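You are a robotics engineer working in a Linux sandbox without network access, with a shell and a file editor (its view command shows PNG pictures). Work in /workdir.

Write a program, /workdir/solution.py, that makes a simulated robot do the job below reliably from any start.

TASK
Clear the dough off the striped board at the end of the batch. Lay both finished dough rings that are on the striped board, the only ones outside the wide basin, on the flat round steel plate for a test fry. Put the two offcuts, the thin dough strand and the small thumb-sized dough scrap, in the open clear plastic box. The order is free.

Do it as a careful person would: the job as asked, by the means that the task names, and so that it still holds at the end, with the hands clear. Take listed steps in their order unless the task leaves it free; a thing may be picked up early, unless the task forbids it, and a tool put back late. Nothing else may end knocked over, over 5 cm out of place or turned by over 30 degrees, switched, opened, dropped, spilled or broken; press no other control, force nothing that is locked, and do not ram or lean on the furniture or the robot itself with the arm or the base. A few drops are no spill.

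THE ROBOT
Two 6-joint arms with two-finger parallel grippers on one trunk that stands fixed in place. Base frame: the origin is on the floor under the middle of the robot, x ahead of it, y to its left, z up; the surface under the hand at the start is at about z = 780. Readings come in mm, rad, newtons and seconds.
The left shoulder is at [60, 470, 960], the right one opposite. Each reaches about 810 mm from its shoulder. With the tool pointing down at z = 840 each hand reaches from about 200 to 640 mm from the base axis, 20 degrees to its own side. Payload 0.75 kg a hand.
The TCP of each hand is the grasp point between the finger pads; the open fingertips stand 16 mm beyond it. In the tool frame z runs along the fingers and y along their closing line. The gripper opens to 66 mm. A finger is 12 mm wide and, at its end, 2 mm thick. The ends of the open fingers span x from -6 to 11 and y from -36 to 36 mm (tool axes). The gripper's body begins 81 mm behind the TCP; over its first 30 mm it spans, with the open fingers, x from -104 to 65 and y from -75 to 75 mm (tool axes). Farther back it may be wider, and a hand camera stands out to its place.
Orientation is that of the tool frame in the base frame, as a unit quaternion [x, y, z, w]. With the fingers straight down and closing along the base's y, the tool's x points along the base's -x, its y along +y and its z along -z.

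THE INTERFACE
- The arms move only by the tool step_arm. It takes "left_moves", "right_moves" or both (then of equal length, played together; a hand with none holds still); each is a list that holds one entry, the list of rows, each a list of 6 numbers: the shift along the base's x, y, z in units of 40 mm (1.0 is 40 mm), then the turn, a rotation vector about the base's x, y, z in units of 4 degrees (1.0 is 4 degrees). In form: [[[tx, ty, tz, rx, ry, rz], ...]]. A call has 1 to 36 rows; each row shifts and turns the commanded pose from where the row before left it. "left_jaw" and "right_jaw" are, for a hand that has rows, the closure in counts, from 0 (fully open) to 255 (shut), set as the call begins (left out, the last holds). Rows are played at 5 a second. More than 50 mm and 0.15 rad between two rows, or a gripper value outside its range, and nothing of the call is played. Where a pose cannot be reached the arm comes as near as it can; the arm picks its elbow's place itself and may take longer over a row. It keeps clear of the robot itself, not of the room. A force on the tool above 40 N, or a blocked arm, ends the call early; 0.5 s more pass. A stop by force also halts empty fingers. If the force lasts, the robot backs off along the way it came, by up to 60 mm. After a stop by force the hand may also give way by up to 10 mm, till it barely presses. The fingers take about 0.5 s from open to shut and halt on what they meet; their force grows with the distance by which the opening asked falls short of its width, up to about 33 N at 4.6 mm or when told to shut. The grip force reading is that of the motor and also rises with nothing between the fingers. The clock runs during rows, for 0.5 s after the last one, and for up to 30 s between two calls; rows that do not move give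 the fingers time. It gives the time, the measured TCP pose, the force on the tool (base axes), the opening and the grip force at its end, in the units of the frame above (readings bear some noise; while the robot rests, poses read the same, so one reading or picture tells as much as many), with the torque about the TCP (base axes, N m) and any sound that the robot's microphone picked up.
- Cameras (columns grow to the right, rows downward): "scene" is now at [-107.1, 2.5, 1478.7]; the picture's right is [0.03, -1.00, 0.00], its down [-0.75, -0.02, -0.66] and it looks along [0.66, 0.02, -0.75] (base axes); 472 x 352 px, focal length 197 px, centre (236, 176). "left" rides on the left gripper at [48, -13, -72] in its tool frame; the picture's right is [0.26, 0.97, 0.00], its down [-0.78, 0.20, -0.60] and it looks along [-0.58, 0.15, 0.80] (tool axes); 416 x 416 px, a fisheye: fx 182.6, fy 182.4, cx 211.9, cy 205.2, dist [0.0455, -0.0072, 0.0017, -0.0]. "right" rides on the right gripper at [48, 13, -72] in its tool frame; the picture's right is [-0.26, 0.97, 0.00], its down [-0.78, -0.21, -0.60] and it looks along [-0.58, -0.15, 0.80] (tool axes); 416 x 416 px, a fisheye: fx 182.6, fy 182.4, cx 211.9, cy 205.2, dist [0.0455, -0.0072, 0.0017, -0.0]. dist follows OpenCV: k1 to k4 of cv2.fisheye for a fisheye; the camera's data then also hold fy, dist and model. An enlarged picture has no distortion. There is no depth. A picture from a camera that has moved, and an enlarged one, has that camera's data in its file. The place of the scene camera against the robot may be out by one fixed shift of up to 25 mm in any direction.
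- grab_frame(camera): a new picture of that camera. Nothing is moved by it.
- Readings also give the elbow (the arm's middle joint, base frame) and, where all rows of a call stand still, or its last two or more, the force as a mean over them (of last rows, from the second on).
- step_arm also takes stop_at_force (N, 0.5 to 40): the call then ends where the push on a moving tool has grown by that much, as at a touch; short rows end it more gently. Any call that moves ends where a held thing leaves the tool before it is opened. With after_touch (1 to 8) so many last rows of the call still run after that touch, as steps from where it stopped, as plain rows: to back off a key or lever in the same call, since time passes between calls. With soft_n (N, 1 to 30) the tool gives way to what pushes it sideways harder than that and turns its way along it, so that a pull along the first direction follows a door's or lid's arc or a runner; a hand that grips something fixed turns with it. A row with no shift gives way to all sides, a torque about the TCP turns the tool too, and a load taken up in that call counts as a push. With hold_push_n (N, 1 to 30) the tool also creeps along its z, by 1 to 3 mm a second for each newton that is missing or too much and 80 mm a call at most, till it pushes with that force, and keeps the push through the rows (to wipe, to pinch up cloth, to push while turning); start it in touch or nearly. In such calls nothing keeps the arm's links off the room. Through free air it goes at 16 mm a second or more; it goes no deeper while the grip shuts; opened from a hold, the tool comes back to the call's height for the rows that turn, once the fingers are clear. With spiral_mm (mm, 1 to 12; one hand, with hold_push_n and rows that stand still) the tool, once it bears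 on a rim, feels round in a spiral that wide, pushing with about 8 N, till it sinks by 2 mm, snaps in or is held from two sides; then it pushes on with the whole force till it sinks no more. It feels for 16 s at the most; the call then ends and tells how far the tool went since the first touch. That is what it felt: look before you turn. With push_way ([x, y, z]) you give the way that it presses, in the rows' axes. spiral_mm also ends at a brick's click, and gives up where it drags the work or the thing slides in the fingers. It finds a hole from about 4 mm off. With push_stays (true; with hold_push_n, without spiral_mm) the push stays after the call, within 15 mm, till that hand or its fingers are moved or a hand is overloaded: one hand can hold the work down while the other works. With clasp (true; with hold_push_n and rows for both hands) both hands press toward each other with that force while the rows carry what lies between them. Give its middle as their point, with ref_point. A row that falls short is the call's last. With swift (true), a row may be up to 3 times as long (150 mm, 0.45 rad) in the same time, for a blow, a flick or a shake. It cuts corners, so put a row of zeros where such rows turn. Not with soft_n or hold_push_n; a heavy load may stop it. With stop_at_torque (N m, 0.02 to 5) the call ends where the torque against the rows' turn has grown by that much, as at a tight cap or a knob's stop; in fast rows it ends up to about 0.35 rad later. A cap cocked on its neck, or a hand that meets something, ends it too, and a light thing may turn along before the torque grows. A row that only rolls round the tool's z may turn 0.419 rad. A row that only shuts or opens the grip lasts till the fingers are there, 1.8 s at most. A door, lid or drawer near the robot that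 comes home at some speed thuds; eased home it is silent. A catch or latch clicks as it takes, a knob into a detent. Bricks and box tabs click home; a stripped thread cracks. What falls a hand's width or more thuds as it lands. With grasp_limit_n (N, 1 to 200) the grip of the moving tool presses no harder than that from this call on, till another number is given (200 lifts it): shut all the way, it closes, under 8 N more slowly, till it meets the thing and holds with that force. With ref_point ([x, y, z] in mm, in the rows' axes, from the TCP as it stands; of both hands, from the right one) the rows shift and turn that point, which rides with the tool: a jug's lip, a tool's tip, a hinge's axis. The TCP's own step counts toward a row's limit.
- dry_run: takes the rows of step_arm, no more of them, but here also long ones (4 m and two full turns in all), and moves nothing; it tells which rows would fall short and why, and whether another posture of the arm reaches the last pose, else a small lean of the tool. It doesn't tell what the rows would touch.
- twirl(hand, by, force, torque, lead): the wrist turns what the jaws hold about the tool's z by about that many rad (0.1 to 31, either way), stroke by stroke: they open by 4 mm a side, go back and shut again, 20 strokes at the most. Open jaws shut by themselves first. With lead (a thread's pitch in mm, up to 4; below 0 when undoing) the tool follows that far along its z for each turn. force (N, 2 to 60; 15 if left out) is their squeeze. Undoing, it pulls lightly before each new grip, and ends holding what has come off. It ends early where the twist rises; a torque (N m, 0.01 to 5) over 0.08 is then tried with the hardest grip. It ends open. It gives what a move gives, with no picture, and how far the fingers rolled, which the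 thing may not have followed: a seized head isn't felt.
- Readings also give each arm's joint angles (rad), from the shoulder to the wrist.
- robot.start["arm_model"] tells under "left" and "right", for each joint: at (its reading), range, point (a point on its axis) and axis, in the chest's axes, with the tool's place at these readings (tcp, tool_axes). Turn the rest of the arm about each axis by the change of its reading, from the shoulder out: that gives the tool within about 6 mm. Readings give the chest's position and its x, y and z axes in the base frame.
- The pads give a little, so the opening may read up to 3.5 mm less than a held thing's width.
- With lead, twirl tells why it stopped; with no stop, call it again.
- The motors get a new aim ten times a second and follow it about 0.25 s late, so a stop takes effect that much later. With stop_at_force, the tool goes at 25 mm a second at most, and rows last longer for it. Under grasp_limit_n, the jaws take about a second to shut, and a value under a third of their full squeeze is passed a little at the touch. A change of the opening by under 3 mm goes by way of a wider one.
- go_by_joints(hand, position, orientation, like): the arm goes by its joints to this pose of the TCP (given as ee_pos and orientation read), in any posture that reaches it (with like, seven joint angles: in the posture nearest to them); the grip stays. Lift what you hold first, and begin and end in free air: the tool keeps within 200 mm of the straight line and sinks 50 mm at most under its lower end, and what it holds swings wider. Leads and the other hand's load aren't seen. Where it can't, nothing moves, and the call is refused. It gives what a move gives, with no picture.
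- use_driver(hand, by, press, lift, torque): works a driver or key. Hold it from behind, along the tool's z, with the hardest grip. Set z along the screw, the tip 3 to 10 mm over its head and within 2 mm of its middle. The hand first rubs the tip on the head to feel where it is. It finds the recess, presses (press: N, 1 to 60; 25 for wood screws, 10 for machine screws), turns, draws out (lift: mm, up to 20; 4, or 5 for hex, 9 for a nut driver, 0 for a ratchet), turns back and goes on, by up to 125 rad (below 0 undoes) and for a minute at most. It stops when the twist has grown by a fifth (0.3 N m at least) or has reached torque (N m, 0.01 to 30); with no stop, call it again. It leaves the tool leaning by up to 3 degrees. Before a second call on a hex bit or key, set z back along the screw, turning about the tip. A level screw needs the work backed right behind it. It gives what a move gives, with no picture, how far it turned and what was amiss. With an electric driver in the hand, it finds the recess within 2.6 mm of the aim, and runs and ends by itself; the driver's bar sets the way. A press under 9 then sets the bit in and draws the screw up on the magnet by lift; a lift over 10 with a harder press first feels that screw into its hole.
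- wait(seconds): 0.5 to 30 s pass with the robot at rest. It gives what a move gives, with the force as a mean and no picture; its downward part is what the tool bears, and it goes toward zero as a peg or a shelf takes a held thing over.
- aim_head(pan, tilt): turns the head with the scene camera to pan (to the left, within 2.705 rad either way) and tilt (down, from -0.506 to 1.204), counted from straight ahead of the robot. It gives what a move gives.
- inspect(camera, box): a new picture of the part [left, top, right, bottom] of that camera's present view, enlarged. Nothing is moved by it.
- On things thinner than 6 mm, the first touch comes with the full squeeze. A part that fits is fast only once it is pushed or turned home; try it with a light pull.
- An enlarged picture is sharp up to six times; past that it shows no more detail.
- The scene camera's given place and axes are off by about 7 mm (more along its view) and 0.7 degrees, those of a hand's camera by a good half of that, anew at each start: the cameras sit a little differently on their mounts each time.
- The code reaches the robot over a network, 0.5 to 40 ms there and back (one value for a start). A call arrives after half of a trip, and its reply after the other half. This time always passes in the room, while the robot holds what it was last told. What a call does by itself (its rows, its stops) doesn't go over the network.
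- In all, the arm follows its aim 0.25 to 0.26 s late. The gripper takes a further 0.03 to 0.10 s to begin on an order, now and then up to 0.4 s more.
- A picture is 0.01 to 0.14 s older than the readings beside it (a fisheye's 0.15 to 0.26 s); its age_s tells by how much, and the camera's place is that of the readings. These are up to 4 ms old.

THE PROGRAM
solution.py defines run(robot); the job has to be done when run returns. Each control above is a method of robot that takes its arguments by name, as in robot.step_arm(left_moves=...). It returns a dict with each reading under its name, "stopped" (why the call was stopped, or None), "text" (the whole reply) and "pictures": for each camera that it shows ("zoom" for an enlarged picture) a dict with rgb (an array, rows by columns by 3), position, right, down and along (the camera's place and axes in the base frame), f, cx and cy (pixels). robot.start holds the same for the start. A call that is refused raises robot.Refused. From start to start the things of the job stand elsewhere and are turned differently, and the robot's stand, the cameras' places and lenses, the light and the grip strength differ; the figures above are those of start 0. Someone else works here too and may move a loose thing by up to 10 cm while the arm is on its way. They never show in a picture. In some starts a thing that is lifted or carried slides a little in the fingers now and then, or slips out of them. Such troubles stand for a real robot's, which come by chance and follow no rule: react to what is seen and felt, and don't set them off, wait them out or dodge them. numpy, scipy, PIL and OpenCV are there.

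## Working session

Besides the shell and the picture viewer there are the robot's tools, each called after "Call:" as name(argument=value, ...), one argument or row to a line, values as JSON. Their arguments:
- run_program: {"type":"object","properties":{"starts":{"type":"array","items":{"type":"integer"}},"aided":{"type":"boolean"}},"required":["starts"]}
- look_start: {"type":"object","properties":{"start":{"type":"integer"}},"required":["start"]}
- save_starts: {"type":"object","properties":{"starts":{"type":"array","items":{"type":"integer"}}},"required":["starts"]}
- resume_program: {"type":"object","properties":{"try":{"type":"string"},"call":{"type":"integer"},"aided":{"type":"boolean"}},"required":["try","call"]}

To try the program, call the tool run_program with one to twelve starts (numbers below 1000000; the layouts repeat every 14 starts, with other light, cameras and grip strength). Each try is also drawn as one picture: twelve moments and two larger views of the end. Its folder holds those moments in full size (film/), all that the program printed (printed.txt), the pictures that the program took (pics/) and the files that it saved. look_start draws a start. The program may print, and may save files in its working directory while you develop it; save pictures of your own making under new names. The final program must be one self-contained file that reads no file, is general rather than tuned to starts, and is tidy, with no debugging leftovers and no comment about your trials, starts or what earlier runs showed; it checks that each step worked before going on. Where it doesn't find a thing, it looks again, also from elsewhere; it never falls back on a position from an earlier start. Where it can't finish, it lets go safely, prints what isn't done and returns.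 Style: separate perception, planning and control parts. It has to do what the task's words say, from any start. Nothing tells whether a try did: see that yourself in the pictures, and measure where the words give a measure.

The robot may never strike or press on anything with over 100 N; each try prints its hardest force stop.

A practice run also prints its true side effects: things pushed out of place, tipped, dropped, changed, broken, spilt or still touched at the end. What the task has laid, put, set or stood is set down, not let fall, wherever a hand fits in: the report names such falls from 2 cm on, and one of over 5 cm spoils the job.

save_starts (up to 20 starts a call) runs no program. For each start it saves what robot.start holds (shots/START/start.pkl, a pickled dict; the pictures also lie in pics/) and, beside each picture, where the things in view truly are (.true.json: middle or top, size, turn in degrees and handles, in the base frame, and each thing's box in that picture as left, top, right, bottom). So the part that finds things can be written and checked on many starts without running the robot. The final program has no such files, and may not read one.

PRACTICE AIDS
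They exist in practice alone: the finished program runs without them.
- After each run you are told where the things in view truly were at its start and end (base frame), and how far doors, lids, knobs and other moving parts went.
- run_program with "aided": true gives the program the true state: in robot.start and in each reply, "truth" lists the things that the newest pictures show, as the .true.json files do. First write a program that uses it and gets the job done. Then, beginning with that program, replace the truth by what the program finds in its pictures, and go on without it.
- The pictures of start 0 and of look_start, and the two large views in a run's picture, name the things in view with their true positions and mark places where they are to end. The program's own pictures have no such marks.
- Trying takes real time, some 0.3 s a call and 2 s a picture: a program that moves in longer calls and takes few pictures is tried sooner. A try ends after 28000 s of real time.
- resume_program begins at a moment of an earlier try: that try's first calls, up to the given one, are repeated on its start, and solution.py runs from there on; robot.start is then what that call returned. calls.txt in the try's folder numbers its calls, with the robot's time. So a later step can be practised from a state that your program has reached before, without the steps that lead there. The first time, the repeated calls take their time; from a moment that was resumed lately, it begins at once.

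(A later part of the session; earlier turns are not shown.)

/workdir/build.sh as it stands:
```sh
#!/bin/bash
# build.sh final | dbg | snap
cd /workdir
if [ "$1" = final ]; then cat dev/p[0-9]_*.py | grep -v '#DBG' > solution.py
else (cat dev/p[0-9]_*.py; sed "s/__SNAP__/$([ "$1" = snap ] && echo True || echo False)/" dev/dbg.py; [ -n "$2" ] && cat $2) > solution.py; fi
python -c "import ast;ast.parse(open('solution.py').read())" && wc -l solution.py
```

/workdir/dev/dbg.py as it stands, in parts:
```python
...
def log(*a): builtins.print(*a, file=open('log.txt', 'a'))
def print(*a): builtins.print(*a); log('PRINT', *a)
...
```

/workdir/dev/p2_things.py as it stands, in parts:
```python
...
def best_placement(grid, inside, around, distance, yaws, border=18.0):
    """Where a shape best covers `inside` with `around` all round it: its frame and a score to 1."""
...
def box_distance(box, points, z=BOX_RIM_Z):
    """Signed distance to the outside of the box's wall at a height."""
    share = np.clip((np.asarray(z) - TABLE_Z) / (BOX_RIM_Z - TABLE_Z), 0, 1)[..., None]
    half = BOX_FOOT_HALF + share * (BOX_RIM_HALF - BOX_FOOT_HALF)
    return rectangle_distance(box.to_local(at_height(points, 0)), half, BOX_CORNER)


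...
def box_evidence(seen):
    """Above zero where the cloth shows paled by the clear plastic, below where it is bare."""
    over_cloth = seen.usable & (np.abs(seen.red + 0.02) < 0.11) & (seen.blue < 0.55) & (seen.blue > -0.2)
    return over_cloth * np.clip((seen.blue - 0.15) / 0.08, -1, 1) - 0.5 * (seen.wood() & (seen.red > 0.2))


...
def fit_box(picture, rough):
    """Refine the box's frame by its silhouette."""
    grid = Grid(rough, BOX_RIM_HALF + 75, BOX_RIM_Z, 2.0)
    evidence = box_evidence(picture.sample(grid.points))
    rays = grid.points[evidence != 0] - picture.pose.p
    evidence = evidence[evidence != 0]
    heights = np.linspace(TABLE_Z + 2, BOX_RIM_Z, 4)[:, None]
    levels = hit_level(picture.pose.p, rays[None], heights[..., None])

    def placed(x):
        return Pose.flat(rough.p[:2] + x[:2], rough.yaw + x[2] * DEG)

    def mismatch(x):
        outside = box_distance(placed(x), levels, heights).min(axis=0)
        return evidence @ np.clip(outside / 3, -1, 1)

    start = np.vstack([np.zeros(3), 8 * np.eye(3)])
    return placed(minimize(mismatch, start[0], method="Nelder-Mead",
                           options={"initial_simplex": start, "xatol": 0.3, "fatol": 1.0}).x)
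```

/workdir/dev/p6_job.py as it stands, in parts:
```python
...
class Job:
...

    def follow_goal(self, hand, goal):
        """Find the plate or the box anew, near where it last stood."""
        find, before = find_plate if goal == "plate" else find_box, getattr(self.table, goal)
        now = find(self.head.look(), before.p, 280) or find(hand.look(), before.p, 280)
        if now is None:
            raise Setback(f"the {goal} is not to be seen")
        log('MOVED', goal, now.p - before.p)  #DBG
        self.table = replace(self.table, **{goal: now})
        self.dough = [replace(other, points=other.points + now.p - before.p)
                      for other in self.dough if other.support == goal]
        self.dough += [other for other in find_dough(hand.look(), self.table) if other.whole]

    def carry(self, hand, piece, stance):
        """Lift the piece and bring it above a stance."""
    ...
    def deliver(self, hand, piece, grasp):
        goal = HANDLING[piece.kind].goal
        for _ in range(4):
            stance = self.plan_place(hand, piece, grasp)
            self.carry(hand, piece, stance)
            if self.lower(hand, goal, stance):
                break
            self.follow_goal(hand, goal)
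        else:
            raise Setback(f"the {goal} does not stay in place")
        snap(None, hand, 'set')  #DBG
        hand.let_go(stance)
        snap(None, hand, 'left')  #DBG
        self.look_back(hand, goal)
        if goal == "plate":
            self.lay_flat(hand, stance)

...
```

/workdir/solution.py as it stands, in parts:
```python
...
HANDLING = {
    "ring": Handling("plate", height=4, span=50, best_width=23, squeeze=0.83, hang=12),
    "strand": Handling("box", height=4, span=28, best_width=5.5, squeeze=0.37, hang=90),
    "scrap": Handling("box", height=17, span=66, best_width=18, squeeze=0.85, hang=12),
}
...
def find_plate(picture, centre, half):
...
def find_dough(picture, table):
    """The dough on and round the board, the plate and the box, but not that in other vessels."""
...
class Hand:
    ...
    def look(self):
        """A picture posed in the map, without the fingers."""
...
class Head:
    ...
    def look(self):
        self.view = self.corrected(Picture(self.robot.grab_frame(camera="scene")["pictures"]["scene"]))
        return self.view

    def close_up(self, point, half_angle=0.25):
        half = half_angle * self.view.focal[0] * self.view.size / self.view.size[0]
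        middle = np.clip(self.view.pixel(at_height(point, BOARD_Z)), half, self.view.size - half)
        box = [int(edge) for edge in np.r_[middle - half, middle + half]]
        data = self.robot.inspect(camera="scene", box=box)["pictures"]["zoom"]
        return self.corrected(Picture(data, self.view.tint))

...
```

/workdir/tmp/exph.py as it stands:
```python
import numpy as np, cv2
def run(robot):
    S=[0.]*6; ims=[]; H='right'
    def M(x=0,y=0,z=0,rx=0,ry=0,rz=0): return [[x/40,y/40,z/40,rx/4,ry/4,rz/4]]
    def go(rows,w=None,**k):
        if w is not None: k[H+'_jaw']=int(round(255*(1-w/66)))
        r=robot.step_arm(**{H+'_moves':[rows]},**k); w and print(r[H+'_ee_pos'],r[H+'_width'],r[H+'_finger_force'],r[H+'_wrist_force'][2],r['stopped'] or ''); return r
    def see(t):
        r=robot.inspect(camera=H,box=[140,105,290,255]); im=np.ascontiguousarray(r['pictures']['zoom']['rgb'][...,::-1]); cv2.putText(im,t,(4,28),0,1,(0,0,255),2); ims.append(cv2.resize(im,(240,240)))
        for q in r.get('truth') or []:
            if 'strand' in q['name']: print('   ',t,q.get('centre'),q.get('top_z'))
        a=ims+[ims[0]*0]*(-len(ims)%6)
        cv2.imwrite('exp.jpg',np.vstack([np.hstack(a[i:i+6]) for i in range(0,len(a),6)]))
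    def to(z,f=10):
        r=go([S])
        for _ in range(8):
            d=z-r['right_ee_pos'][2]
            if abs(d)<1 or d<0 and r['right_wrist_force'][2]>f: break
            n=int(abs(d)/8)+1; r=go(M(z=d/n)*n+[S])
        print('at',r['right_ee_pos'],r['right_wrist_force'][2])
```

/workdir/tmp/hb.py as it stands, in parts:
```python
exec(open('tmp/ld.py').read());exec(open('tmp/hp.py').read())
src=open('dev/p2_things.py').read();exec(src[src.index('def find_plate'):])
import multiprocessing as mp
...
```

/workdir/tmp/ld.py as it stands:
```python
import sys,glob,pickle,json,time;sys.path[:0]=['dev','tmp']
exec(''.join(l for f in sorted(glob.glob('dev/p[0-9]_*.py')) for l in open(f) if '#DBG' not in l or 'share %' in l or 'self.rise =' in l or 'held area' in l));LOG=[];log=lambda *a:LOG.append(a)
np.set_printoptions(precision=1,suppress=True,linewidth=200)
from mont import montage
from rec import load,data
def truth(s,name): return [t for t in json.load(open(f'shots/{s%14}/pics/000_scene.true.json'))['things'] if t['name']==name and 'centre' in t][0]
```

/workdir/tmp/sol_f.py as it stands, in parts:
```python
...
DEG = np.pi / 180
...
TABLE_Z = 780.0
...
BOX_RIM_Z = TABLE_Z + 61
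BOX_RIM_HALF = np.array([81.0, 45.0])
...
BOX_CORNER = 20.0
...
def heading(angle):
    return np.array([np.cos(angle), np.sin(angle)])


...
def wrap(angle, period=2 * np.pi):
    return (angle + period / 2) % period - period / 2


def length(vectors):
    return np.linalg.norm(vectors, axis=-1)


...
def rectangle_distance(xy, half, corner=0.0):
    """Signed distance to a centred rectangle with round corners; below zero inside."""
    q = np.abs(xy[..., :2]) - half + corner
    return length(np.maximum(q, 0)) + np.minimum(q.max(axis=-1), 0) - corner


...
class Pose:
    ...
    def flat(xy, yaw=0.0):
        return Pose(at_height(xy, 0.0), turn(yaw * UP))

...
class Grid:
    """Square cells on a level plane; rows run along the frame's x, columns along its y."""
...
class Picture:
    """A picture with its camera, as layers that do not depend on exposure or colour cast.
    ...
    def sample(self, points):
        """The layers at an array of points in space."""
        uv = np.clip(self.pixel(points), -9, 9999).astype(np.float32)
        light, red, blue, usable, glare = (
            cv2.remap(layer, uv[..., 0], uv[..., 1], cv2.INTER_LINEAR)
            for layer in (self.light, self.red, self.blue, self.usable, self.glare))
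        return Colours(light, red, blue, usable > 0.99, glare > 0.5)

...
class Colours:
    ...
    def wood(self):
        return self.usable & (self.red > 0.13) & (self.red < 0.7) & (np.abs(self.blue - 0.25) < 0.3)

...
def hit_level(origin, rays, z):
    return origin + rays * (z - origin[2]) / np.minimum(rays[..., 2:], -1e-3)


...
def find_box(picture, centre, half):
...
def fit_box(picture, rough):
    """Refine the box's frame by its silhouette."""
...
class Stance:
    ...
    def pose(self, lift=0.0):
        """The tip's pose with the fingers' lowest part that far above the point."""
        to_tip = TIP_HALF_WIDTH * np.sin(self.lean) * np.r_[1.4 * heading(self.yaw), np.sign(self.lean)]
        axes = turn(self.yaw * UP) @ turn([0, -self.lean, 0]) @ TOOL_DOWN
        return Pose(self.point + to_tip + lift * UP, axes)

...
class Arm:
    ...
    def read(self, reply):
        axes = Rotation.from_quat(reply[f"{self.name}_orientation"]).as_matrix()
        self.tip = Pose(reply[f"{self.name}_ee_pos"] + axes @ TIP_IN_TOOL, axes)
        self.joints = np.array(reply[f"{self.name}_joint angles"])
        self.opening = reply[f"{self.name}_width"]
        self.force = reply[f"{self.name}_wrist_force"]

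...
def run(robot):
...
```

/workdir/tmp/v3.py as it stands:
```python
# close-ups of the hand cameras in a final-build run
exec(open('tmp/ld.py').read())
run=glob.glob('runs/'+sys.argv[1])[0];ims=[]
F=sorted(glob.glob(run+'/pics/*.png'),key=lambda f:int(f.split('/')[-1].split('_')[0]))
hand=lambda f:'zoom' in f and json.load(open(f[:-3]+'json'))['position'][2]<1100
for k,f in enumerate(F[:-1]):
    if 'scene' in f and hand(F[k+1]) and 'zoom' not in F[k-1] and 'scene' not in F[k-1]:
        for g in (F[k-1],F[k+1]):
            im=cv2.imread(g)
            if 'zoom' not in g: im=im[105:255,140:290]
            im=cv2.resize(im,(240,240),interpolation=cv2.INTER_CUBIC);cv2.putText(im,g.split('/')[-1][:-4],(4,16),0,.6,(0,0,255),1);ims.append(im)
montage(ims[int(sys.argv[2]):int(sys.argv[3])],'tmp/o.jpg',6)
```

View /workdir/tmp/o.jpg

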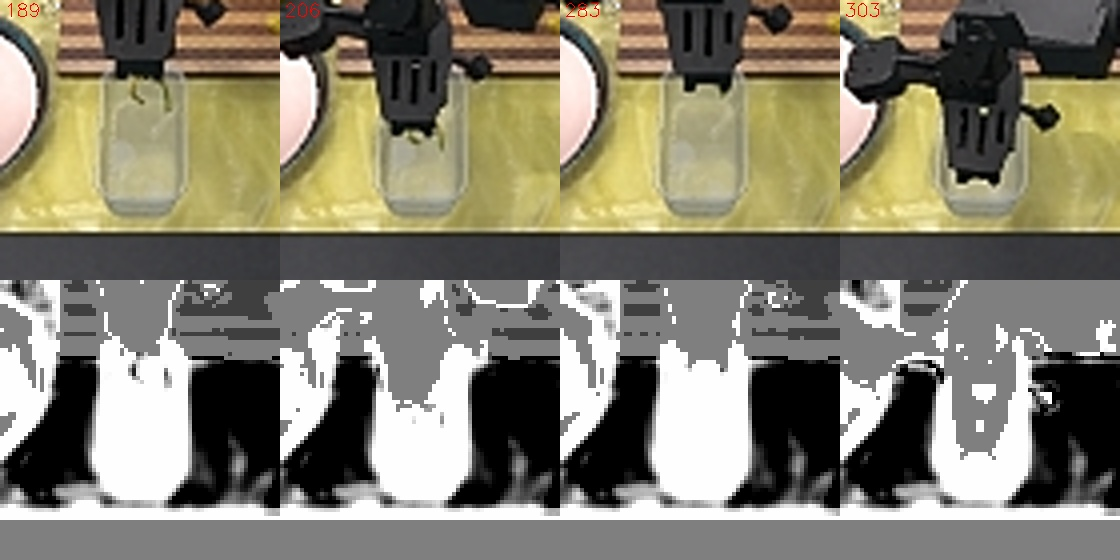

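```bash
cd /workdir && cp solution.py tmp/sol_f.py && cat > tmp/bx2.py <<'E'
import sys,glob,json,numpy as np,pickle
sys.path.insert(0,'tmp')
from sol_f import *
import sol_f as S
from PIL import Image
from multiprocessing import Pool
def load(f):
    d=json.load(open(f[:-4]+'.json')); d['rgb']=np.array(Image.open(f).convert('RGB')); return Picture(d)
old=S.box_evidence
def dark(seen):
    return old(seen)*(ndimage.distance_transform_edt(seen.usable&(seen.light>-0.8))*2>10)
def opened(seen):
    e=old(seen); return np.where(e>0,ndimage.grey_opening(np.maximum(e,0),size=8),e)
V=[old,dark,opened]
def one(run):
    cv2.setNumThreads(1)
    F=sorted(glob.glob(run+'/pics/*.png'),key=lambda f:int(f.split('/')[-1].split('_')[0]))
    fs=[f for f in F if 'scene' in f][1:]
    if len(fs)<12: return None
    p=load(fs[0]); S.box_evidence=old; b=find_box(p,[420,0],[400,700]); B=[]
    for v in V: S.box_evidence=v; B.append(fit_box(p,b))
    rows=[]
    for f in fs[len(fs)//2-2:]:
        p=load(f)
        if (p.sample(Grid(b,BOX_RIM_HALF+30,BOX_RIM_Z,10.).points).light<-0.9).mean()<0.08: continue
        r=[]
        for v,b in zip(V,B):
            S.box_evidence=v; n=fit_box(p,b); r.append(max(length(n.p-b.p),60*abs(wrap(n.yaw-b.yaw,np.pi))))
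        rows.append(r)
    if not rows: return None
    s=int(run.split('start')[1])
    return s%14,s,len(rows),[round(float(length(b.p-B[0].p))) for b in B[1:]],np.max(rows,0).round().astype(int).tolist()
if __name__=='__main__':
    runs=sorted(glob.glob('runs/05*_start*')+glob.glob('runs/06[0-3]*_start*'))
    seen={}
    for r in runs:
        if len(glob.glob(r+'/pics/*_scene.png'))>12: seen[r.split('start')[1]]=r
    with Pool(2) as P:
        for x in sorted(filter(None,P.map(one,list(seen.values()),1))): print(*x)
E
time OMP_NUM_THREADS=1 python tmp/bx2.py
```

```text
0 0 5 [0, 0] [3, 2, 3]
0 1008 3 [0, 0] [5, 5, 5]
0 1022 4 [0, 0] [3, 4, 4]
0 2002 4 [0, 0] [3, 3, 2]
0 2016 5 [0, 0] [2, 3, 2]
1 1009 5 [0, 0] [5, 5, 7]
1 2003 5 [0, 0] [4, 4, 5]
2 2 5 [0, 0] [3, 1, 3]
2 1010 5 [0, 0] [3, 3, 3]
2 2004 4 [0, 0] [5, 2, 4]
2 2018 5 [0, 0] [3, 3, 3]
3 1011 5 [0, 0] [3, 1, 2]
3 2005 4 [0, 0] [2, 2, 2]
4 312 5 [0, 0] [2, 2, 2]
4 1012 5 [0, 0] [2, 2, 3]
4 2006 5 [0, 0] [5, 6, 6]
4 3000 5 [0, 0] [2, 2, 2]
5 1013 5 [0, 0] [1, 1, 1]
5 2007 5 [0, 0] [1, 3, 1]
5 3001 5 [0, 0] [1, 2, 2]
6 1000 5 [0, 0] [3, 3, 3]
6 1014 5 [0, 0] [2, 1, 2]
6 2008 5 [0, 0] [2, 1, 2]
6 3002 5 [0, 0] [2, 1, 2]
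7 1001 4 [0, 0] [3, 1, 3]
7 1015 4 [0, 0] [3, 2, 2]
7 2009 5 [0, 0] [4, 2, 3]
7 3003 5 [0, 0] [3, 2, 3]
8 1002 5 [0, 0] [2, 3, 2]
8 1016 5 [0, 0] [5, 6, 4]
8 2010 5 [0, 0] [3, 3, 3]
8 3004 5 [0, 0] [2, 2, 2]
9 1003 5 [0, 0] [2, 2, 2]
9 2011 5 [0, 0] [4, 5, 2]
9 3005 5 [0, 0] [2, 3, 4]
10 1004 6 [2, 0] [4, 5, 5]
10 3006 20 [1, 0] [42, 11, 13]
11 11 6 [0, 0] [7, 15, 8]
11 1005 5 [0, 0] [6, 8, 6]
11 2013 6 [0, 0] [3, 4, 3]
12 1006 5 [0, 0] [2, 3, 2]
12 2000 5 [0, 0] [2, 2, 2]
13 1007 5 [0, 0] [18, 6, 13]
13 2001 5 [0, 0] [7, 5, 7]
13 2015 5 [0, 0] [5, 5, 5]
real	2m4.564s
user	3m47.345s
sys	0m4.896s
```

```bash
cd /workdir && cat > tmp/bx3.py <<'E'
exec(open('tmp/bx2.py').read().split('V=[')[0])
def fit(picture, rough, ev, pull):
    grid = Grid(rough, BOX_RIM_HALF + 75, BOX_RIM_Z, 2.0)
    evidence = ev(picture.sample(grid.points))
    rays = grid.points[evidence != 0] - picture.pose.p
    evidence = evidence[evidence != 0]
    heights = np.linspace(TABLE_Z + 2, BOX_RIM_Z, 4)[:, None]
    levels = hit_level(picture.pose.p, rays[None], heights[..., None])
    placed=lambda x: Pose.flat(rough.p[:2] + x[:2], rough.yaw + x[2] * DEG)
    def mismatch(x):
        outside = box_distance(placed(x), levels, heights).min(axis=0)
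        return evidence @ np.clip(outside / 3, -1, 1) + pull*length(x)
    start = np.vstack([np.zeros(3), 8 * np.eye(3)])
    return placed(minimize(mismatch, start[0], method="Nelder-Mead",options={"initial_simplex": start, "xatol": 0.3, "fatol": 1.0}).x)
dev=lambda n,b:max(length(n.p-b.p),60*abs(wrap(n.yaw-b.yaw,np.pi)))
V=[(old,0),(dark,0),(dark,8),(dark,16)]
def one(run):
    cv2.setNumThreads(1); s=int(run.split('start')[1]); rng=np.random.default_rng(s)
    F=sorted(glob.glob(run+'/pics/*.png'),key=lambda f:int(f.split('/')[-1].split('_')[0]))
    fs=[f for f in F if 'scene' in f][1:]
    p=load(fs[0]); b=fit(p,find_box(p,[420,0],[400,700]),dark,0); rows=[]
    for f in fs[len(fs)//2-2:]:
        p=load(f)
        if (p.sample(Grid(b,BOX_RIM_HALF+30,BOX_RIM_Z,10.).points).light<-0.9).mean()<0.08: continue
        for off in (0,rng.choice([20,35,60,95])):
            o=Pose.flat(b.p[:2]+off*heading(rng.uniform(0,7)),b.yaw)
            rows.append([s,off]+[dev(fit(p,o,*v),o) for v in V])
    return rows
if __name__=='__main__':
    seen={}
    for r in sorted(glob.glob('runs/05*_start*')+glob.glob('runs/06[0-3]*_start*')):
        if len(glob.glob(r+'/pics/*_scene.png'))>12: seen[r.split('start')[1]]=r
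    with Pool(2) as P: r=np.array(sum(P.map(one,list(seen.values()),1),[]))
    np.set_printoptions(precision=1,suppress=True)
    for off in (0,20,35,60,95):
        q=r[r[:,1]==off]; print(off,len(q),'alarms',(q[:,2:]>10).sum(0),'max' if off==0 else 'min',q[:,2:].max(0) if off==0 else q[:,2:].min(0))
E
time OMP_NUM_THREADS=1 python tmp/bx3.py
```

```text
0 234 alarms [13 15  0  0] max [41.  14.5  8.3  6.9]
20 65 alarms [65 65 64 64] min [15.1 11.5  9.6  5.9]
35 58 alarms [58 58 58 58] min [27.8 28.1 27.3 26.5]
60 57 alarms [57 57 57 56] min [35.6 37.3 27.8  9.5]
95 54 alarms [54 54 54 52] min [54.2 62.2 54.7  1.2]
real	4m7.955s
user	7m38.274s
sys	0m4.441s
```

```bash
cd /workdir && python - <<'E'
def sub(f,a,b):
    s=open(f).read(); assert s.count(a)==1,(f,a,s.count(a)); open(f,'w').write(s.replace(a,b))
sub('dev/p2_things.py','''    """Refine the box's frame by its silhouette."""
    grid = Grid(rough, BOX_RIM_HALF + 75, BOX_RIM_Z, 2.0)
    evidence = box_evidence(picture.sample(grid.points))
''','''    """Refine the box's frame by its silhouette, and keep it where that is hidden. Beside dark
    things the cloth is paled by blur, so it does not count there."""
    grid = Grid(rough, BOX_RIM_HALF + 75, BOX_RIM_Z, 2.0)
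    seen = picture.sample(grid.points)
    from_dark = ndimage.distance_transform_edt(seen.usable & (seen.light > -0.8), grid.cell)
    evidence = box_evidence(seen) * (from_dark > 10)
''')
sub('dev/p2_things.py','''        return evidence @ np.clip(outside / 3, -1, 1)
''','''        return evidence @ np.clip(outside / 3, -1, 1) + 8 * length(x)
''')
E
./build.sh final; cp solution.py tmp/sol_n.py; cat > tmp/bx4.py <<'E'
exec(open('tmp/bx2.py').read().split('old=')[0])
import sol_n as N
dev=lambda n,b:999 if n is None else max(length(n.p-b.p),60*abs(wrap(n.yaw-b.yaw,np.pi)))
def one(run):
    cv2.setNumThreads(1); s=int(run.split('start')[1])
    F=sorted(glob.glob(run+'/pics/*.png'),key=lambda f:int(f.split('/')[-1].split('_')[0]))
    fs=[f for f in F if 'scene' in f][1:]
    b=N.find_box(load(fs[0]),[420,0],[400,700]); rows=[]
    for f in fs[len(fs)//2-2:]:
        p=load(f)
        if (p.sample(Grid(b,BOX_RIM_HALF+30,BOX_RIM_Z,10.).points).light<-0.9).mean()<0.08: continue
        rows.append([s]+[dev(M.find_box(p,b.p,280),b) for M in (S,N)])
    return rows
def shot(d):
    cv2.setNumThreads(1); p=load(d+'/pics/000_scene.png')
    a,b=(M.find_box(p,[420,0],[400,700]) for M in (S,N))
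    return int(d.split('/')[1]),dev(b,a) if a else -1
if __name__=='__main__':
    seen={}
    for r in sorted(glob.glob('runs/05*_start*')+glob.glob('runs/06[0-3]*_start*')):
        if len(glob.glob(r+'/pics/*_scene.png'))>12: seen[r.split('start')[1]]=r
    np.set_printoptions(precision=1,suppress=True)
    with Pool(2) as P:
        r=np.array(sum(P.map(one,list(seen.values()),1),[]))
        print('re-find with hand in view: >10mm',(r[:,1:]>10).sum(0),'none',(r[:,1:]==999).sum(0)); print(r[(r[:,2]>10)&(r[:,2]<999)].tolist())
        q=np.array(P.map(shot,sorted(glob.glob('shots/*'))[::2]))
        print('shots',len(q),np.percentile(q[:,1],[0,50,90,100]),q[q[:,1]>4].tolist())
E
time OMP_NUM_THREADS=1 python tmp/bx4.py | python -c "import sys,re;print(re.sub(r'(\.\d)\d+',r'\1',sys.stdin.read()))"
```

```text
1529 solution.py
re-find with hand in view: >10mm [31 31] none [19 19]
[[11.0, 8.1, 10.0], [11.0, 8.3, 11.1], [1007.0, 66.3, 71.6], [1007.0, 71.8, 79.2], [1007.0, 86.9, 78.8], [1007.0, 72.2, 79.4], [2001.0, 85.2, 70.1], [2015.0, 87.0, 85.0], [3006.0, 27.1, 28.4], [3006.0, 27.8, 30.0], [3006.0, 27.8, 32.9], [3006.0, 27.7, 29.1]]
shots 107 [0.1 0.6 1.5 2.8] []

real	2m6.403s
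user	3m51.735s
sys	0m7.055s
```

```bash
cd /workdir && cat > tmp/bx5.py <<'E'
exec(open('tmp/bx2.py').read().split('old=')[0])
import sol_n as N
dev=lambda n,b:999 if n is None else max(length(n.p-b.p),60*abs(wrap(n.yaw-b.yaw,np.pi)))
def fbx(picture, centre, half):
    grid = Grid(Pose.flat(centre), half, (TABLE_Z + BOX_RIM_Z) / 2 + 5, 5.0)
    seen = picture.sample(grid.points)
    evidence = box_evidence(seen)*(ndimage.distance_transform_edt(seen.usable & (seen.light > -0.8), grid.cell)>10)
    unseen = 0.4 * ~seen.usable
    around = np.where(seen.wood(), 1.0, -evidence)
    frame, score = best_placement(grid, evidence + unseen, around + unseen,lambda xy: rectangle_distance(xy, BOX_RIM_HALF + 4, BOX_CORNER),np.arange(0, 180, 10) * DEG, border=25.0)
    return N.fit_box(picture, frame),score
def one(run):
    cv2.setNumThreads(1); s=int(run.split('start')[1])
    F=sorted(glob.glob(run+'/pics/*.png'),key=lambda f:int(f.split('/')[-1].split('_')[0]))
    fs=[f for f in F if 'scene' in f][1:]
    b=N.find_box(load(fs[0]),[420,0],[400,700]); rows=[]
    for f in fs[len(fs)//2-2:]:
        p=load(f)
        if (p.sample(Grid(b,BOX_RIM_HALF+30,BOX_RIM_Z,10.).points).light<-0.9).mean()<0.08: continue
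        n,sc=fbx(p,b.p,280); o=N.find_box(p,b.p,280)
        rows.append([s,int(f[-13:-10]),dev(o,b),dev(n,b),sc*100])
    return rows
if __name__=='__main__':
    seen={}
    for r in sorted(glob.glob('runs/05*_start*')+glob.glob('runs/06[0-3]*_start*')):
        if len(glob.glob(r+'/pics/*_scene.png'))>12 and int(r.split('start')[1])%14 in (10,11,13,0): seen[r.split('start')[1]]=r
    with Pool(2) as P:
        r=np.array(sum(P.map(one,list(seen.values()),1),[])).round().astype(int)
        print(len(r),r[(r[:,2]>10)|(r[:,3]>10)].tolist())
E
time OMP_NUM_THREADS=1 python tmp/bx5.py
```

```text
78 [[1004, 154, 999, 4, 48], [1004, 156, 999, 5, 42], [1004, 215, 999, 3, 47], [1004, 217, 999, 5, 42], [11, 157, 10, 14, 59], [11, 159, 11, 15, 56], [1005, 169, 9, 12, 62], [1007, 154, 72, 286, 56], [1007, 156, 79, 6, 55], [1007, 198, 79, 287, 55], [1007, 200, 79, 281, 55], [1008, 101, 999, 6, 38], [1022, 100, 999, 5, 39], [2001, 173, 70, 76, 49], [2015, 157, 85, 5, 52], [2015, 159, 5, 77, 51], [2016, 108, 999, 196, 34], [3006, 213, 999, 34, 37], [3006, 215, 999, 11, 43], [3006, 221, 28, 15, 53], [3006, 223, 999, 14, 45], [3006, 225, 30, 16, 52], [3006, 285, 999, 15, 46], [3006, 292, 33, 15, 52], [3006, 294, 999, 16, 45], [3006, 296, 29, 15, 53], [3006, 301, 999, 16, 42], [3006, 303, 999, 35, 37], [3006, 305, 999, 13, 44], [3006, 311, 9, 15, 54], [3006, 313, 999, 12, 46], [3006, 315, 999, 14, 43], [3006, 369, 10, 14, 59], [3006, 371, 10, 14, 56]]
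real	0m29.816s
user	0m50.338s
sys	0m1.867s
```

```bash
cd /workdir && python - <<'E'
def sub(f,a,b):
    s=open(f).read(); assert s.count(a)==1,(f,a,s.count(a)); open(f,'w').write(s.replace(a,b))
P6='dev/p6_job.py'
sub(P6,'def follow_goal(self, hand, goal):','def follow_goal(self, goal):')
sub(P6,'now = find(self.head.look(), before.p, 280) or find(hand.look(), before.p, 280)','now = find(self.head.look(), before.p, 280)')
sub(P6,'        self.dough += [other for other in find_dough(hand.look(), self.table) if other.whole]\n','        self.dough += find_dough(self.head.close_up(now.p, 0.21), self.table)\n')
sub(P6,'            self.follow_goal(hand, goal)\n','            self.carry(hand, piece, grasp.stance)  # clears the head\'s view of the goal\n            self.follow_goal(goal)\n')
E
./build.sh final; cp solution.py tmp/sol_n.py; cat > tmp/bx6.py <<'E'
exec(open('tmp/bx2.py').read().split('old=')[0])
import sol_n as N
dev=lambda n,b:999 if n is None else max(length(n.p-b.p),60*abs(wrap(n.yaw-b.yaw,np.pi)))
def one(run):
    cv2.setNumThreads(1); s=int(run.split('start')[1])
    F=sorted(glob.glob(run+'/pics/*.png'),key=lambda f:int(f.split('/')[-1].split('_')[0]))
    hand=lambda f:'zoom' in f and json.load(open(f[:-3]+'json'))['position'][2]<1100
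    p=load([f for f in F if 'scene' in f][1])
    b=N.find_box(p,[420,0],[400,700]); pl=N.find_plate(p,[420,0],[400,700]); rows=[]
    G=[f for k,f in enumerate(F[:-1]) if 'scene' in f and hand(F[k+1]) and 'zoom' not in F[k-1] and 'scene' not in F[k-1] and k>5]
    for f in G[:2]: rows.append([s,0,dev(N.find_plate(load(f),pl.p,280),pl)])
    for f in G[-2:]: rows.append([s,1,dev(N.find_box(load(f),b.p,280),b)])
    return rows
if __name__=='__main__':
    seen={}
    for r in sorted(glob.glob('runs/05*_start*')+glob.glob('runs/06[0-3]*_start*')):
        if len(glob.glob(r+'/pics/*_scene.png'))>12: seen[r.split('start')[1]]=r
    with Pool(2) as P:
        r=np.array(sum(P.map(one,list(seen.values()),1),[])).round().astype(int)
        print(len(r),r[r[:,2]>6].tolist())
E
time OMP_NUM_THREADS=1 python tmp/bx6.py
cat > tmp/fake.py <<'E'

real_deliver=Job.deliver
FAKES=iter([(45,-40,0),(0,0,0),(30,45,12),(-20,-18,0)])
def deliver(self,hand,piece,grasp):
    goal=HANDLING[piece.kind].goal; g=getattr(self.table,goal); d=next(FAKES,(0,0,0))
    log('FAKE',goal,d)
    self.table=replace(self.table,**{goal:Pose.flat(g.p[:2]+d[:2],g.yaw+d[2]*DEG)})
    self.dough=[replace(o,points=o.points+[d[0],d[1],0]) if o.support==goal else o for o in self.dough]
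    real_deliver(self,hand,piece,grasp)
Job.deliver=deliver
E
./build.sh dbg tmp/fake.py
```

```text
1530 solution.py
180 []
1610 solution.py
real	0m33.623s
user	1m1.692s
sys	0m2.794s
```

Call:
run_program(
  starts=[3006,1007,1008],
)

```text
start 3006: the program ran to its end; ended at 288 s after 258 calls; force stops 0; side effects: none; picture: runs/068_start3006/film.png
truly, at the start (base frame, mm): dough ring middle [510.0, 60.0, 798.0]; steel plate top [350.0, 220.0, 784.0], turned -90.0 degrees; dough ring middle [430.0, 60.0, 798.0]; dough strand middle [491.0, -90.0, 798.0]; food box middle [285.0, -7.0, 810.0], turned 178.0 degrees; dough scrap middle [448.0, -171.0, 804.0]; pail lid middle [551.0, 469.0, 1048.0], turned -90.0 degrees; pail handle middle [486.0, 552.0, 982.0], turned to -0.0 degrees (shut 0.0, open 200.0); white pail middle [551.0, 469.0, 916.0], turned -90.0 degrees; striped board middle [490.0, -57.0, 788.0], turned -90.0 degrees; steel plate middle [350.0, 220.0, 792.0], turned -90.0 degrees; small steel dish middle [724.0, 350.0, 869.0], turned -90.0 degrees; small steel tin lid middle [723.0, 354.0, 846.0], turned -90.0 degrees; bottle cap middle [290.0, 750.0, 1028.0], turned -90.0 degrees
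truly, at the end (base frame, mm): dough ring middle [368.0, 227.0, 789.0]; steel plate top [348.0, 218.0, 784.0], turned -90.0 degrees; dough ring middle [375.0, 204.0, 786.0]; dough strand middle [269.0, -12.0, 787.0]; food box middle [285.0, -7.0, 810.0], turned 178.0 degrees; dough scrap middle [298.0, -6.0, 794.0]; pail lid middle [551.0, 469.0, 1048.0], turned -90.0 degrees; pail handle middle [486.0, 552.0, 982.0], turned to -0.0 degrees (shut 0.0, open 200.0); steel plate middle [348.0, 218.0, 792.0], turned -90.0 degrees; white pail middle [551.0, 469.0, 916.0], turned -90.0 degrees; lid middle [350.0, -520.0, 798.0], turned -90.0 degrees; bottle cap middle [290.0, 750.0, 1028.0], turned -90.0 degrees; hanging ring middle [487.0, 105.0, 785.0], turned to -0.4 degrees (shut -1.0, open 100.0)
truly, parts that move: pail handle turns from 0 (shut) to 200 (open) degrees: -0 at the start, -0 to -0 on the way, -0 at the end; hanging ring turns from -1 (shut) to 100 (open) degrees: -0.4 at the start, -0.4 to -0.4 on the way, -0.4 at the end
Laying down a ring that stands on its edge.
Freeing dough that clings to the left hand.
Freeing dough that clings to the left hand.

start 1007: the program ran to its end; ended at 266 s after 226 calls; force stops 0; side effects: none; picture: runs/068_start1007/film.png
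truly, at the start (base frame, mm): steel plate top [400.0, 170.0, 784.0], turned -90.0 degrees; dough ring middle [480.0, 10.0, 798.0]; dough strand middle [541.0, -140.0, 798.0]; food box middle [319.0, -135.0, 810.0], turned -143.0 degrees; dough scrap middle [498.0, -221.0, 804.0]; steel plate middle [400.0, 170.0, 792.0], turned -90.0 degrees; pail lid middle [600.0, 420.0, 1048.0], turned -90.0 degrees; white pail middle [600.0, 420.0, 916.0], turned -90.0 degrees; pail handle middle [536.0, 502.0, 982.0], turned to -0.0 degrees (shut 0.0, open 200.0); striped board middle [540.0, -107.0, 788.0], turned -90.0 degrees
truly, at the end (base frame, mm): dough ring middle [372.0, 178.0, 786.0]; steel plate top [400.0, 170.0, 784.0], turned -90.0 degrees; dough ring middle [426.0, 172.0, 786.0]; dough strand middle [324.0, -141.0, 787.0]; food box middle [319.0, -135.0, 810.0], turned -144.0 degrees; dough scrap middle [312.0, -139.0, 793.0]; pail lid middle [600.0, 420.0, 1048.0], turned -90.0 degrees; steel plate middle [400.0, 170.0, 792.0], turned -90.0 degrees; bottle cap middle [340.0, 700.0, 1028.0], turned -90.0 degrees; white pail middle [600.0, 420.0, 916.0], turned -90.0 degrees; lid middle [400.0, -570.0, 798.0], turned -90.0 degrees
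truly, parts that move: pail handle turns from 0 (shut) to 200 (open) degrees: -0 at the start, -0 to -0 on the way, -0 at the end; hanging ring turns from -1 (shut) to 100 (open) degrees: -0.4 at the start, -0.4 to -0.4 on the way, -0.4 at the end

start 1008: the program ran to its end; ended at 508 s after 436 calls; force stops 0; side effects: none; picture: runs/068_start1008/film.png
truly, at the start (base frame, mm): steel plate top [400.0, 120.0, 784.0], turned -90.0 degrees; dough strand middle [541.0, -190.0, 798.0]; food box middle [318.0, -309.0, 810.0], turned 50.0 degrees; dough scrap middle [498.0, -271.0, 804.0]; steel plate middle [400.0, 120.0, 792.0], turned -90.0 degrees; striped board middle [540.0, -157.0, 788.0], turned -90.0 degrees; pail lid middle [601.0, 369.0, 1048.0], turned -90.0 degrees; white pail middle [601.0, 369.0, 916.0], turned -90.0 degrees
truly, at the end (base frame, mm): steel plate top [400.0, 120.0, 784.0], turned -90.0 degrees; dough strand middle [320.0, -321.0, 793.0]; food box middle [317.0, -310.0, 810.0], turned 50.0 degrees; dough scrap middle [329.0, -299.0, 794.0]; pail handle middle [536.0, 452.0, 982.0], turned to -0.0 degrees (shut 0.0, open 200.0); pail lid middle [601.0, 369.0, 1048.0], turned -90.0 degrees; bottle cap middle [340.0, 650.0, 1028.0], turned -90.0 degrees; white pail middle [601.0, 369.0, 916.0], turned -90.0 degrees; steel plate middle [400.0, 120.0, 792.0], turned -90.0 degrees; green water bottle middle [340.0, 650.0, 907.0], turned -90.0 degrees; striped board middle [538.0, -157.0, 788.0], turned -89.0 degrees; lid middle [400.0, -620.0, 798.0], turned -90.0 degrees
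truly, parts that move: pail handle turns from 0 (shut) to 200 (open) degrees: -0 at the start, -0 to -0 on the way, -0 at the end; hanging ring turns from -1 (shut) to 100 (open) degrees: -0.4 at the start, -0.4 to -0.4 on the way, -0.4 at the end
Setback: the ring is not in the fingers
Setback: the ring is not in the fingers
Setback: the ring is not in the fingers
Setback: the ring is not in the fingers
Setback: the ring is not in the fingers
Setback: the ring is not in the fingers
Laying down a ring that stands on its edge.
Laying down a ring that stands on its edge.
Freeing dough that clings to the right hand.
```

```bash
cd /workdir && grep -h "jaws\|at grasp\|=====\|PRINT\|FAKE\|MOVED\|held area\|back" runs/068_start1008/log.txt | cut -c1-110 | head -90; python tmp/v3.py 068_start1008 0 18
```

```text
===== ring right [554.5 -41.1 796. ] yaw 51 lean 26 w 22.9
at grasp [ 0.2 -2.  -0.2] width 22.9
  jaws 200 26.6 26.9 [557.  -42.5 798.1] [-8.9, -8.1, 1.6]
  jaws 200 22.8 23.0 [557.1 -43.6 798.1] [-13.5, -13.1, 2.3]
  jaws 200 19.0 19.2 [557.3 -43.6 798.3] [6.6, 5.1, 4.1]
FAKE plate (45, -40, 0)
held area 0.0
PRINT Setback: the ring is not in the fingers
  jaws 200 37.2 37.2 [556.2 -37.8 813.5] [-7.4, -5.6, -1.4]
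===== ring right [556.  -44.7 796. ] yaw 61 lean 28 w 19.3
at grasp [-0.2 -0.8  0.1] width 19.8
  jaws 200 21.7 21.4 [555.5 -42.2 798.8] [-20.3, -15.1, 2.2]
  jaws 200 17.9 17.8 [556.1 -42.2 799.4] [-23.4, -17.3, 1.7]
  jaws 200 14.1 13.9 [556.3 -41.7 799.5] [5.7, 4.0, 3.1]
FAKE plate (0, 0, 0)
held area 0.0
PRINT Setback: the ring is not in the fingers
  jaws 200 31.9 31.7 [558.3 -42.6 811.1] [2.5, 2.5, 0.4]
===== ring right [474.  -41.1 796. ] yaw 66 lean 22 w 22.9
at grasp [1.4 0.1 0.2] width 22.8
  jaws 200 21.6 21.1 [476.2 -38.8 798.1] [3.8, 0.8, 3.2]
  jaws 200 17.8 18.0 [475.8 -38.7 798.2] [-5.9, -5.9, 1.5]
  jaws 200 14.0 13.7 [475.4 -38.4 798.1] [7.2, 5.6, 4.8]
FAKE plate (30, 45, 12)
held area 170.0
held area 162.5
held area 168.75
held area 172.5
MOVED plate [-29.7 -45.4   0. ]
held area 171.5
held area 146.25
  jaws 200 31.7 31.7 [383.5  94.1 787.9] [0.0, 0.1, 0.8]
back plate [(202, 1, 14)]
===== ring right [548.2 -42.8 796. ] yaw 41 lean 25 w 25.0
at grasp [-0.   0.4  0.5] width 25.8
  jaws 200 29.0 29.3 [548.8 -38.4 798.6] [0.8, 1.5, 3.4]
  jaws 200 25.2 25.4 [549.5 -38.6 798.4] [9.0, 7.8, 3.7]
  jaws 200 21.4 21.8 [550.3 -39.4 799.2] [5.1, 4.6, 2.8]
FAKE plate (-20, -18, 0)
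held area 0.0
PRINT Setback: the ring is not in the fingers
  jaws 200 39.8 39.8 [548.4 -35.4 810.5] [-10.7, -11.3, 2.4]
===== ring right [549.  -43.3 796. ] yaw 41 lean 25 w 20.4
at grasp [-0.2 -1.7 -0.5] width 19.9
  jaws 200 21.8 21.4 [553.  -37.7 797.8] [16.2, 12.1, 4.1]
  jaws 200 18.0 17.3 [552.  -38.6 797.9] [-1.5, -0.1, 7.2]
  jaws 200 14.0 13.4 [552.4 -38.7 797.8] [3.3, 2.1, 3.8]
FAKE plate (0, 0, 0)
held area 0.0
PRINT Setback: the ring is not in the fingers
  jaws 200 31.4 31.4 [549.  -34.1 807.6] [-9.0, -7.3, 3.2]
===== ring right [550.  -44.8 796. ] yaw 71 lean 30 w 23.0
at grasp [-1.7  0.3  0.1] width 18.2
  jaws 200 18.8 19.0 [546.8 -35.2 799. ] [-7.3, -4.4, 1.3]
  jaws 200 15.0 15.1 [546.5 -35.6 799.1] [-10.0, -8.7, 1.3]
  jaws 200 11.2 11.0 [546.3 -35.1 798.9] [15.5, 9.7, 5.0]
FAKE plate (0, 0, 0)
held area 0.0
PRINT Setback: the ring is not in the fingers
  jaws 200 29.3 29.3 [548.3 -37.5 807. ] [4.2, 2.9, 0.6]
===== ring right [546.9 -46.7 796. ] yaw 11 lean 28 w 14.8
at grasp [-1.2 -1.2  0. ] width 15.3
  jaws 200 15.7 15.4 [549.9 -49.  798.6] [1.2, 3.4, 3.6]
  jaws 200 11.9 12.2 [550.1 -49.2 798.5] [-5.4, -4.7, 2.5]
  jaws 200 8.1 8.2 [550.6 -49.2 798.4] [7.0, 6.0, 4.4]
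FAKE plate (0, 0, 0)
held area 0.0
PRINT Setback: the ring is not in the fingers
  jaws 200 25.9 25.9 [550.9 -45.3 811.3] [2.9, 1.8, 0.0]
===== ring right [544.9 -60.  796. ] yaw 70 lean 25 w 20.5
at grasp [ 0.5 -0.2 -0.5] width 20.5
  jaws 200 16.9 16.6 [544.6 -57.1 798. ] [-20.6, -15.2, 2.0]
  jaws 200 13.1 13.7 [545.5 -56.6 797.7] [2.7, 1.2, 3.3]
  jaws 200 9.3 9.6 [545.3 -56.4 797.7] [-6.3, -5.6, 3.4]
FAKE plate (0, 0, 0)
held area 186.0
held area 187.25
  jaws 200 27.4 27.4 [333.8 113.  788. ] [-4.3, -5.4, 0.7]
back plate [(232, 1, 11), (201, 1, 14)]
PRINT Laying down a ring that stands on its edge.
  jaws 200 22.8 22.8 [341.7 106.7 790.9] [-5.8, -8.8, 0.6]
back plate [(253, 1, 13), (195, 1, 14)]
PRINT Laying down a ring that stands on its edge.
  jaws 200 22.1 22.1 [337.1 103.6 793. ] [-5.3, -7.0, -1.2]
back plate [(254, 1, 13), (198, 1, 14)]
===== strand right [ 535.9 -185.1  796. ] yaw -9 lean 4 w 6.0
at grasp [-0.9 -1.8 -0.9] width 5.2
  jaws 7 1.9 1.4 [ 536.8 -189.1  795.4] [7.5, 4.8, 7.5]
FAKE box (0, 0, 0)
held area 36.5
```

View /workdir/tmp/o.jpg

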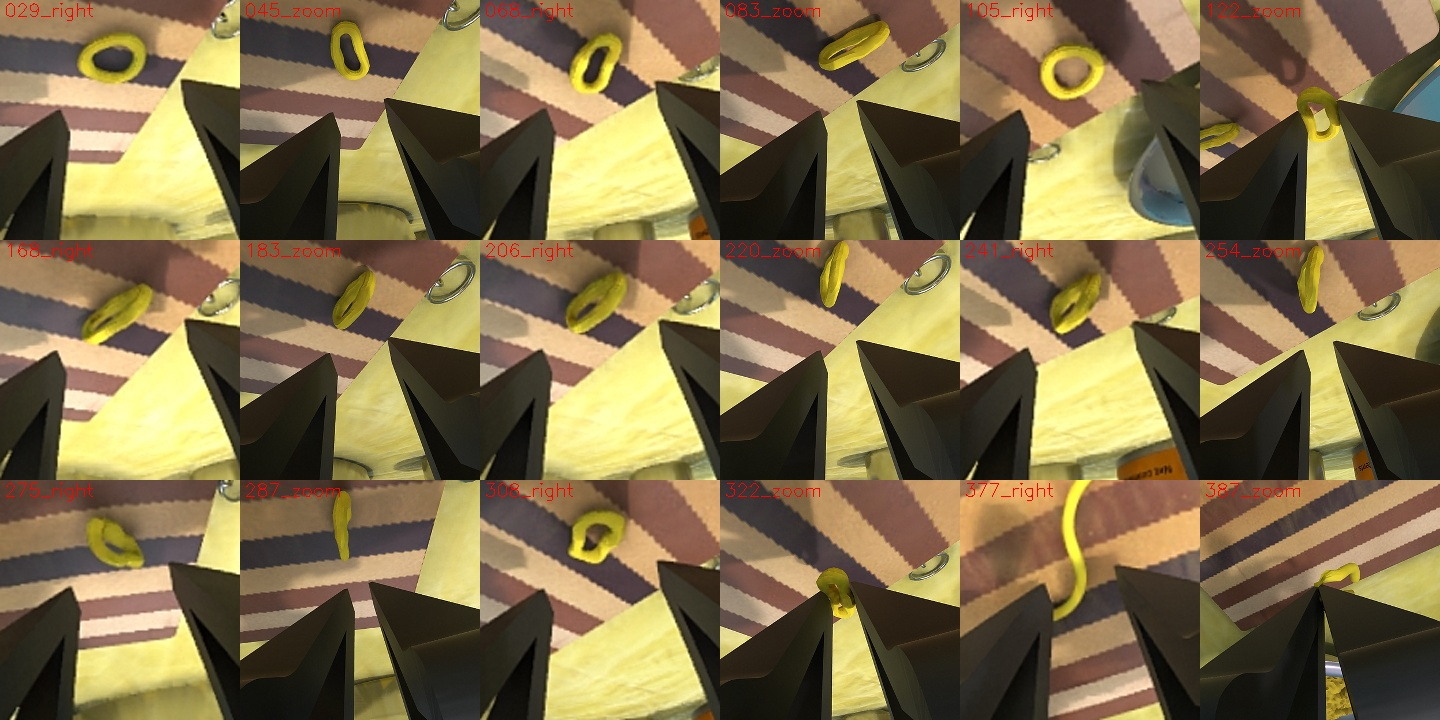

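```bash
cd /workdir && cat tmp/mkexp.py | head -30; cat tmp/gs.py | head -30; ls -t tmp/*.py | head -24 | tr '\n' ' '; ls -d runs/061* runs/059*; tail -32 runs/061*/solution.py | cut -c1-170 | tail -34
```

```text
# mkexp.py RUN HAND  < body ; K[i] = kwargs of recorded call i
import sys,pickle,glob
R=pickle.load(open(sorted(glob.glob('runs/'+sys.argv[1]))[-1]+'/rec.pkl','rb'))
K={i:e['kw'] for i,e in enumerate(R) if e['name']=='step_arm' and int(sys.argv[3])<=i<int(sys.argv[3])+12}
s=open('tmp/exph.py').read().replace("H='right'","H=%r"%sys.argv[2]).replace("'right_ee_pos'","H+'_ee_pos'").replace("'right_wrist_force'","H+'_wrist_force'")
s+='''    K=%r
    def rec(i,**k):
        r=robot.step_arm(**{**K[i],**k}); print(i,r[H+'_ee_pos'],r[H+'_width'],r[H+'_finger_force'],r[H+'_wrist_force'][2],r['stopped'] or '')
'''%K+''.join('    '+l for l in sys.stdin)
open('solution.py','w').write(s)
import glob,sys,re,numpy as np
num=lambda s:[float(x) for x in re.findall(r'-?\d+\.?\d*',s)]
for pat in sys.argv[2:]:
  for run in sorted(glob.glob('runs/'+pat)):
    try: L=open(run+'/log.txt').read()
    except: continue
    for part in L.split('===== ')[1:]:
        ls=part.split('\n');kind=ls[0].split()[0]
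        if kind not in sys.argv[1]: continue
        lean=float(re.search(r'lean (-?\d+)',ls[0]).group(1))
        ag=[l for l in ls if l.startswith('at grasp')]
        if not ag: continue
        a=num(ag[0]);i=ls.index(ag[0]);J=[]
        for l in ls[i:]:
            if l.startswith('  jaws'): J.append(num(l))
            if l.startswith('held'): break
        held=[num(l)[0] for l in ls[i:] if l.startswith('held')][:2]
        if not J: continue
        touch=796+a[2]+5.1*abs(np.sin(np.radians(lean)))
        print(run[5:],kind,'lean %2d w %.1f off %.1f %.1f'%(lean,a[3],a[0],a[1]),'rise %.1f'%(J[-1][5]-touch),'cmd',J[0][1],[j[2] for j in J],held,'FAIL' if 'Setback' in part else '','STUCK'*part.count('STUCK'))
tmp/fake.py tmp/bx6.py tmp/sol_n.py tmp/bx5.py tmp/bx4.py tmp/bx3.py tmp/bx2.py tmp/sol_f.py tmp/bx.py tmp/v4.py tmp/bt2.py tmp/bt.py tmp/end.py tmp/res.py tmp/cyc.py tmp/v3.py tmp/final_a.py tmp/extra.py tmp/body.py tmp/edge.py tmp/v2.py tmp/ff.py tmp/cmp.py tmp/c.py runs/059_start1015
runs/061_start1015
runs/061_start218
runs/061_start309
runs/061_start316tail: option used in invalid context -- 3
```

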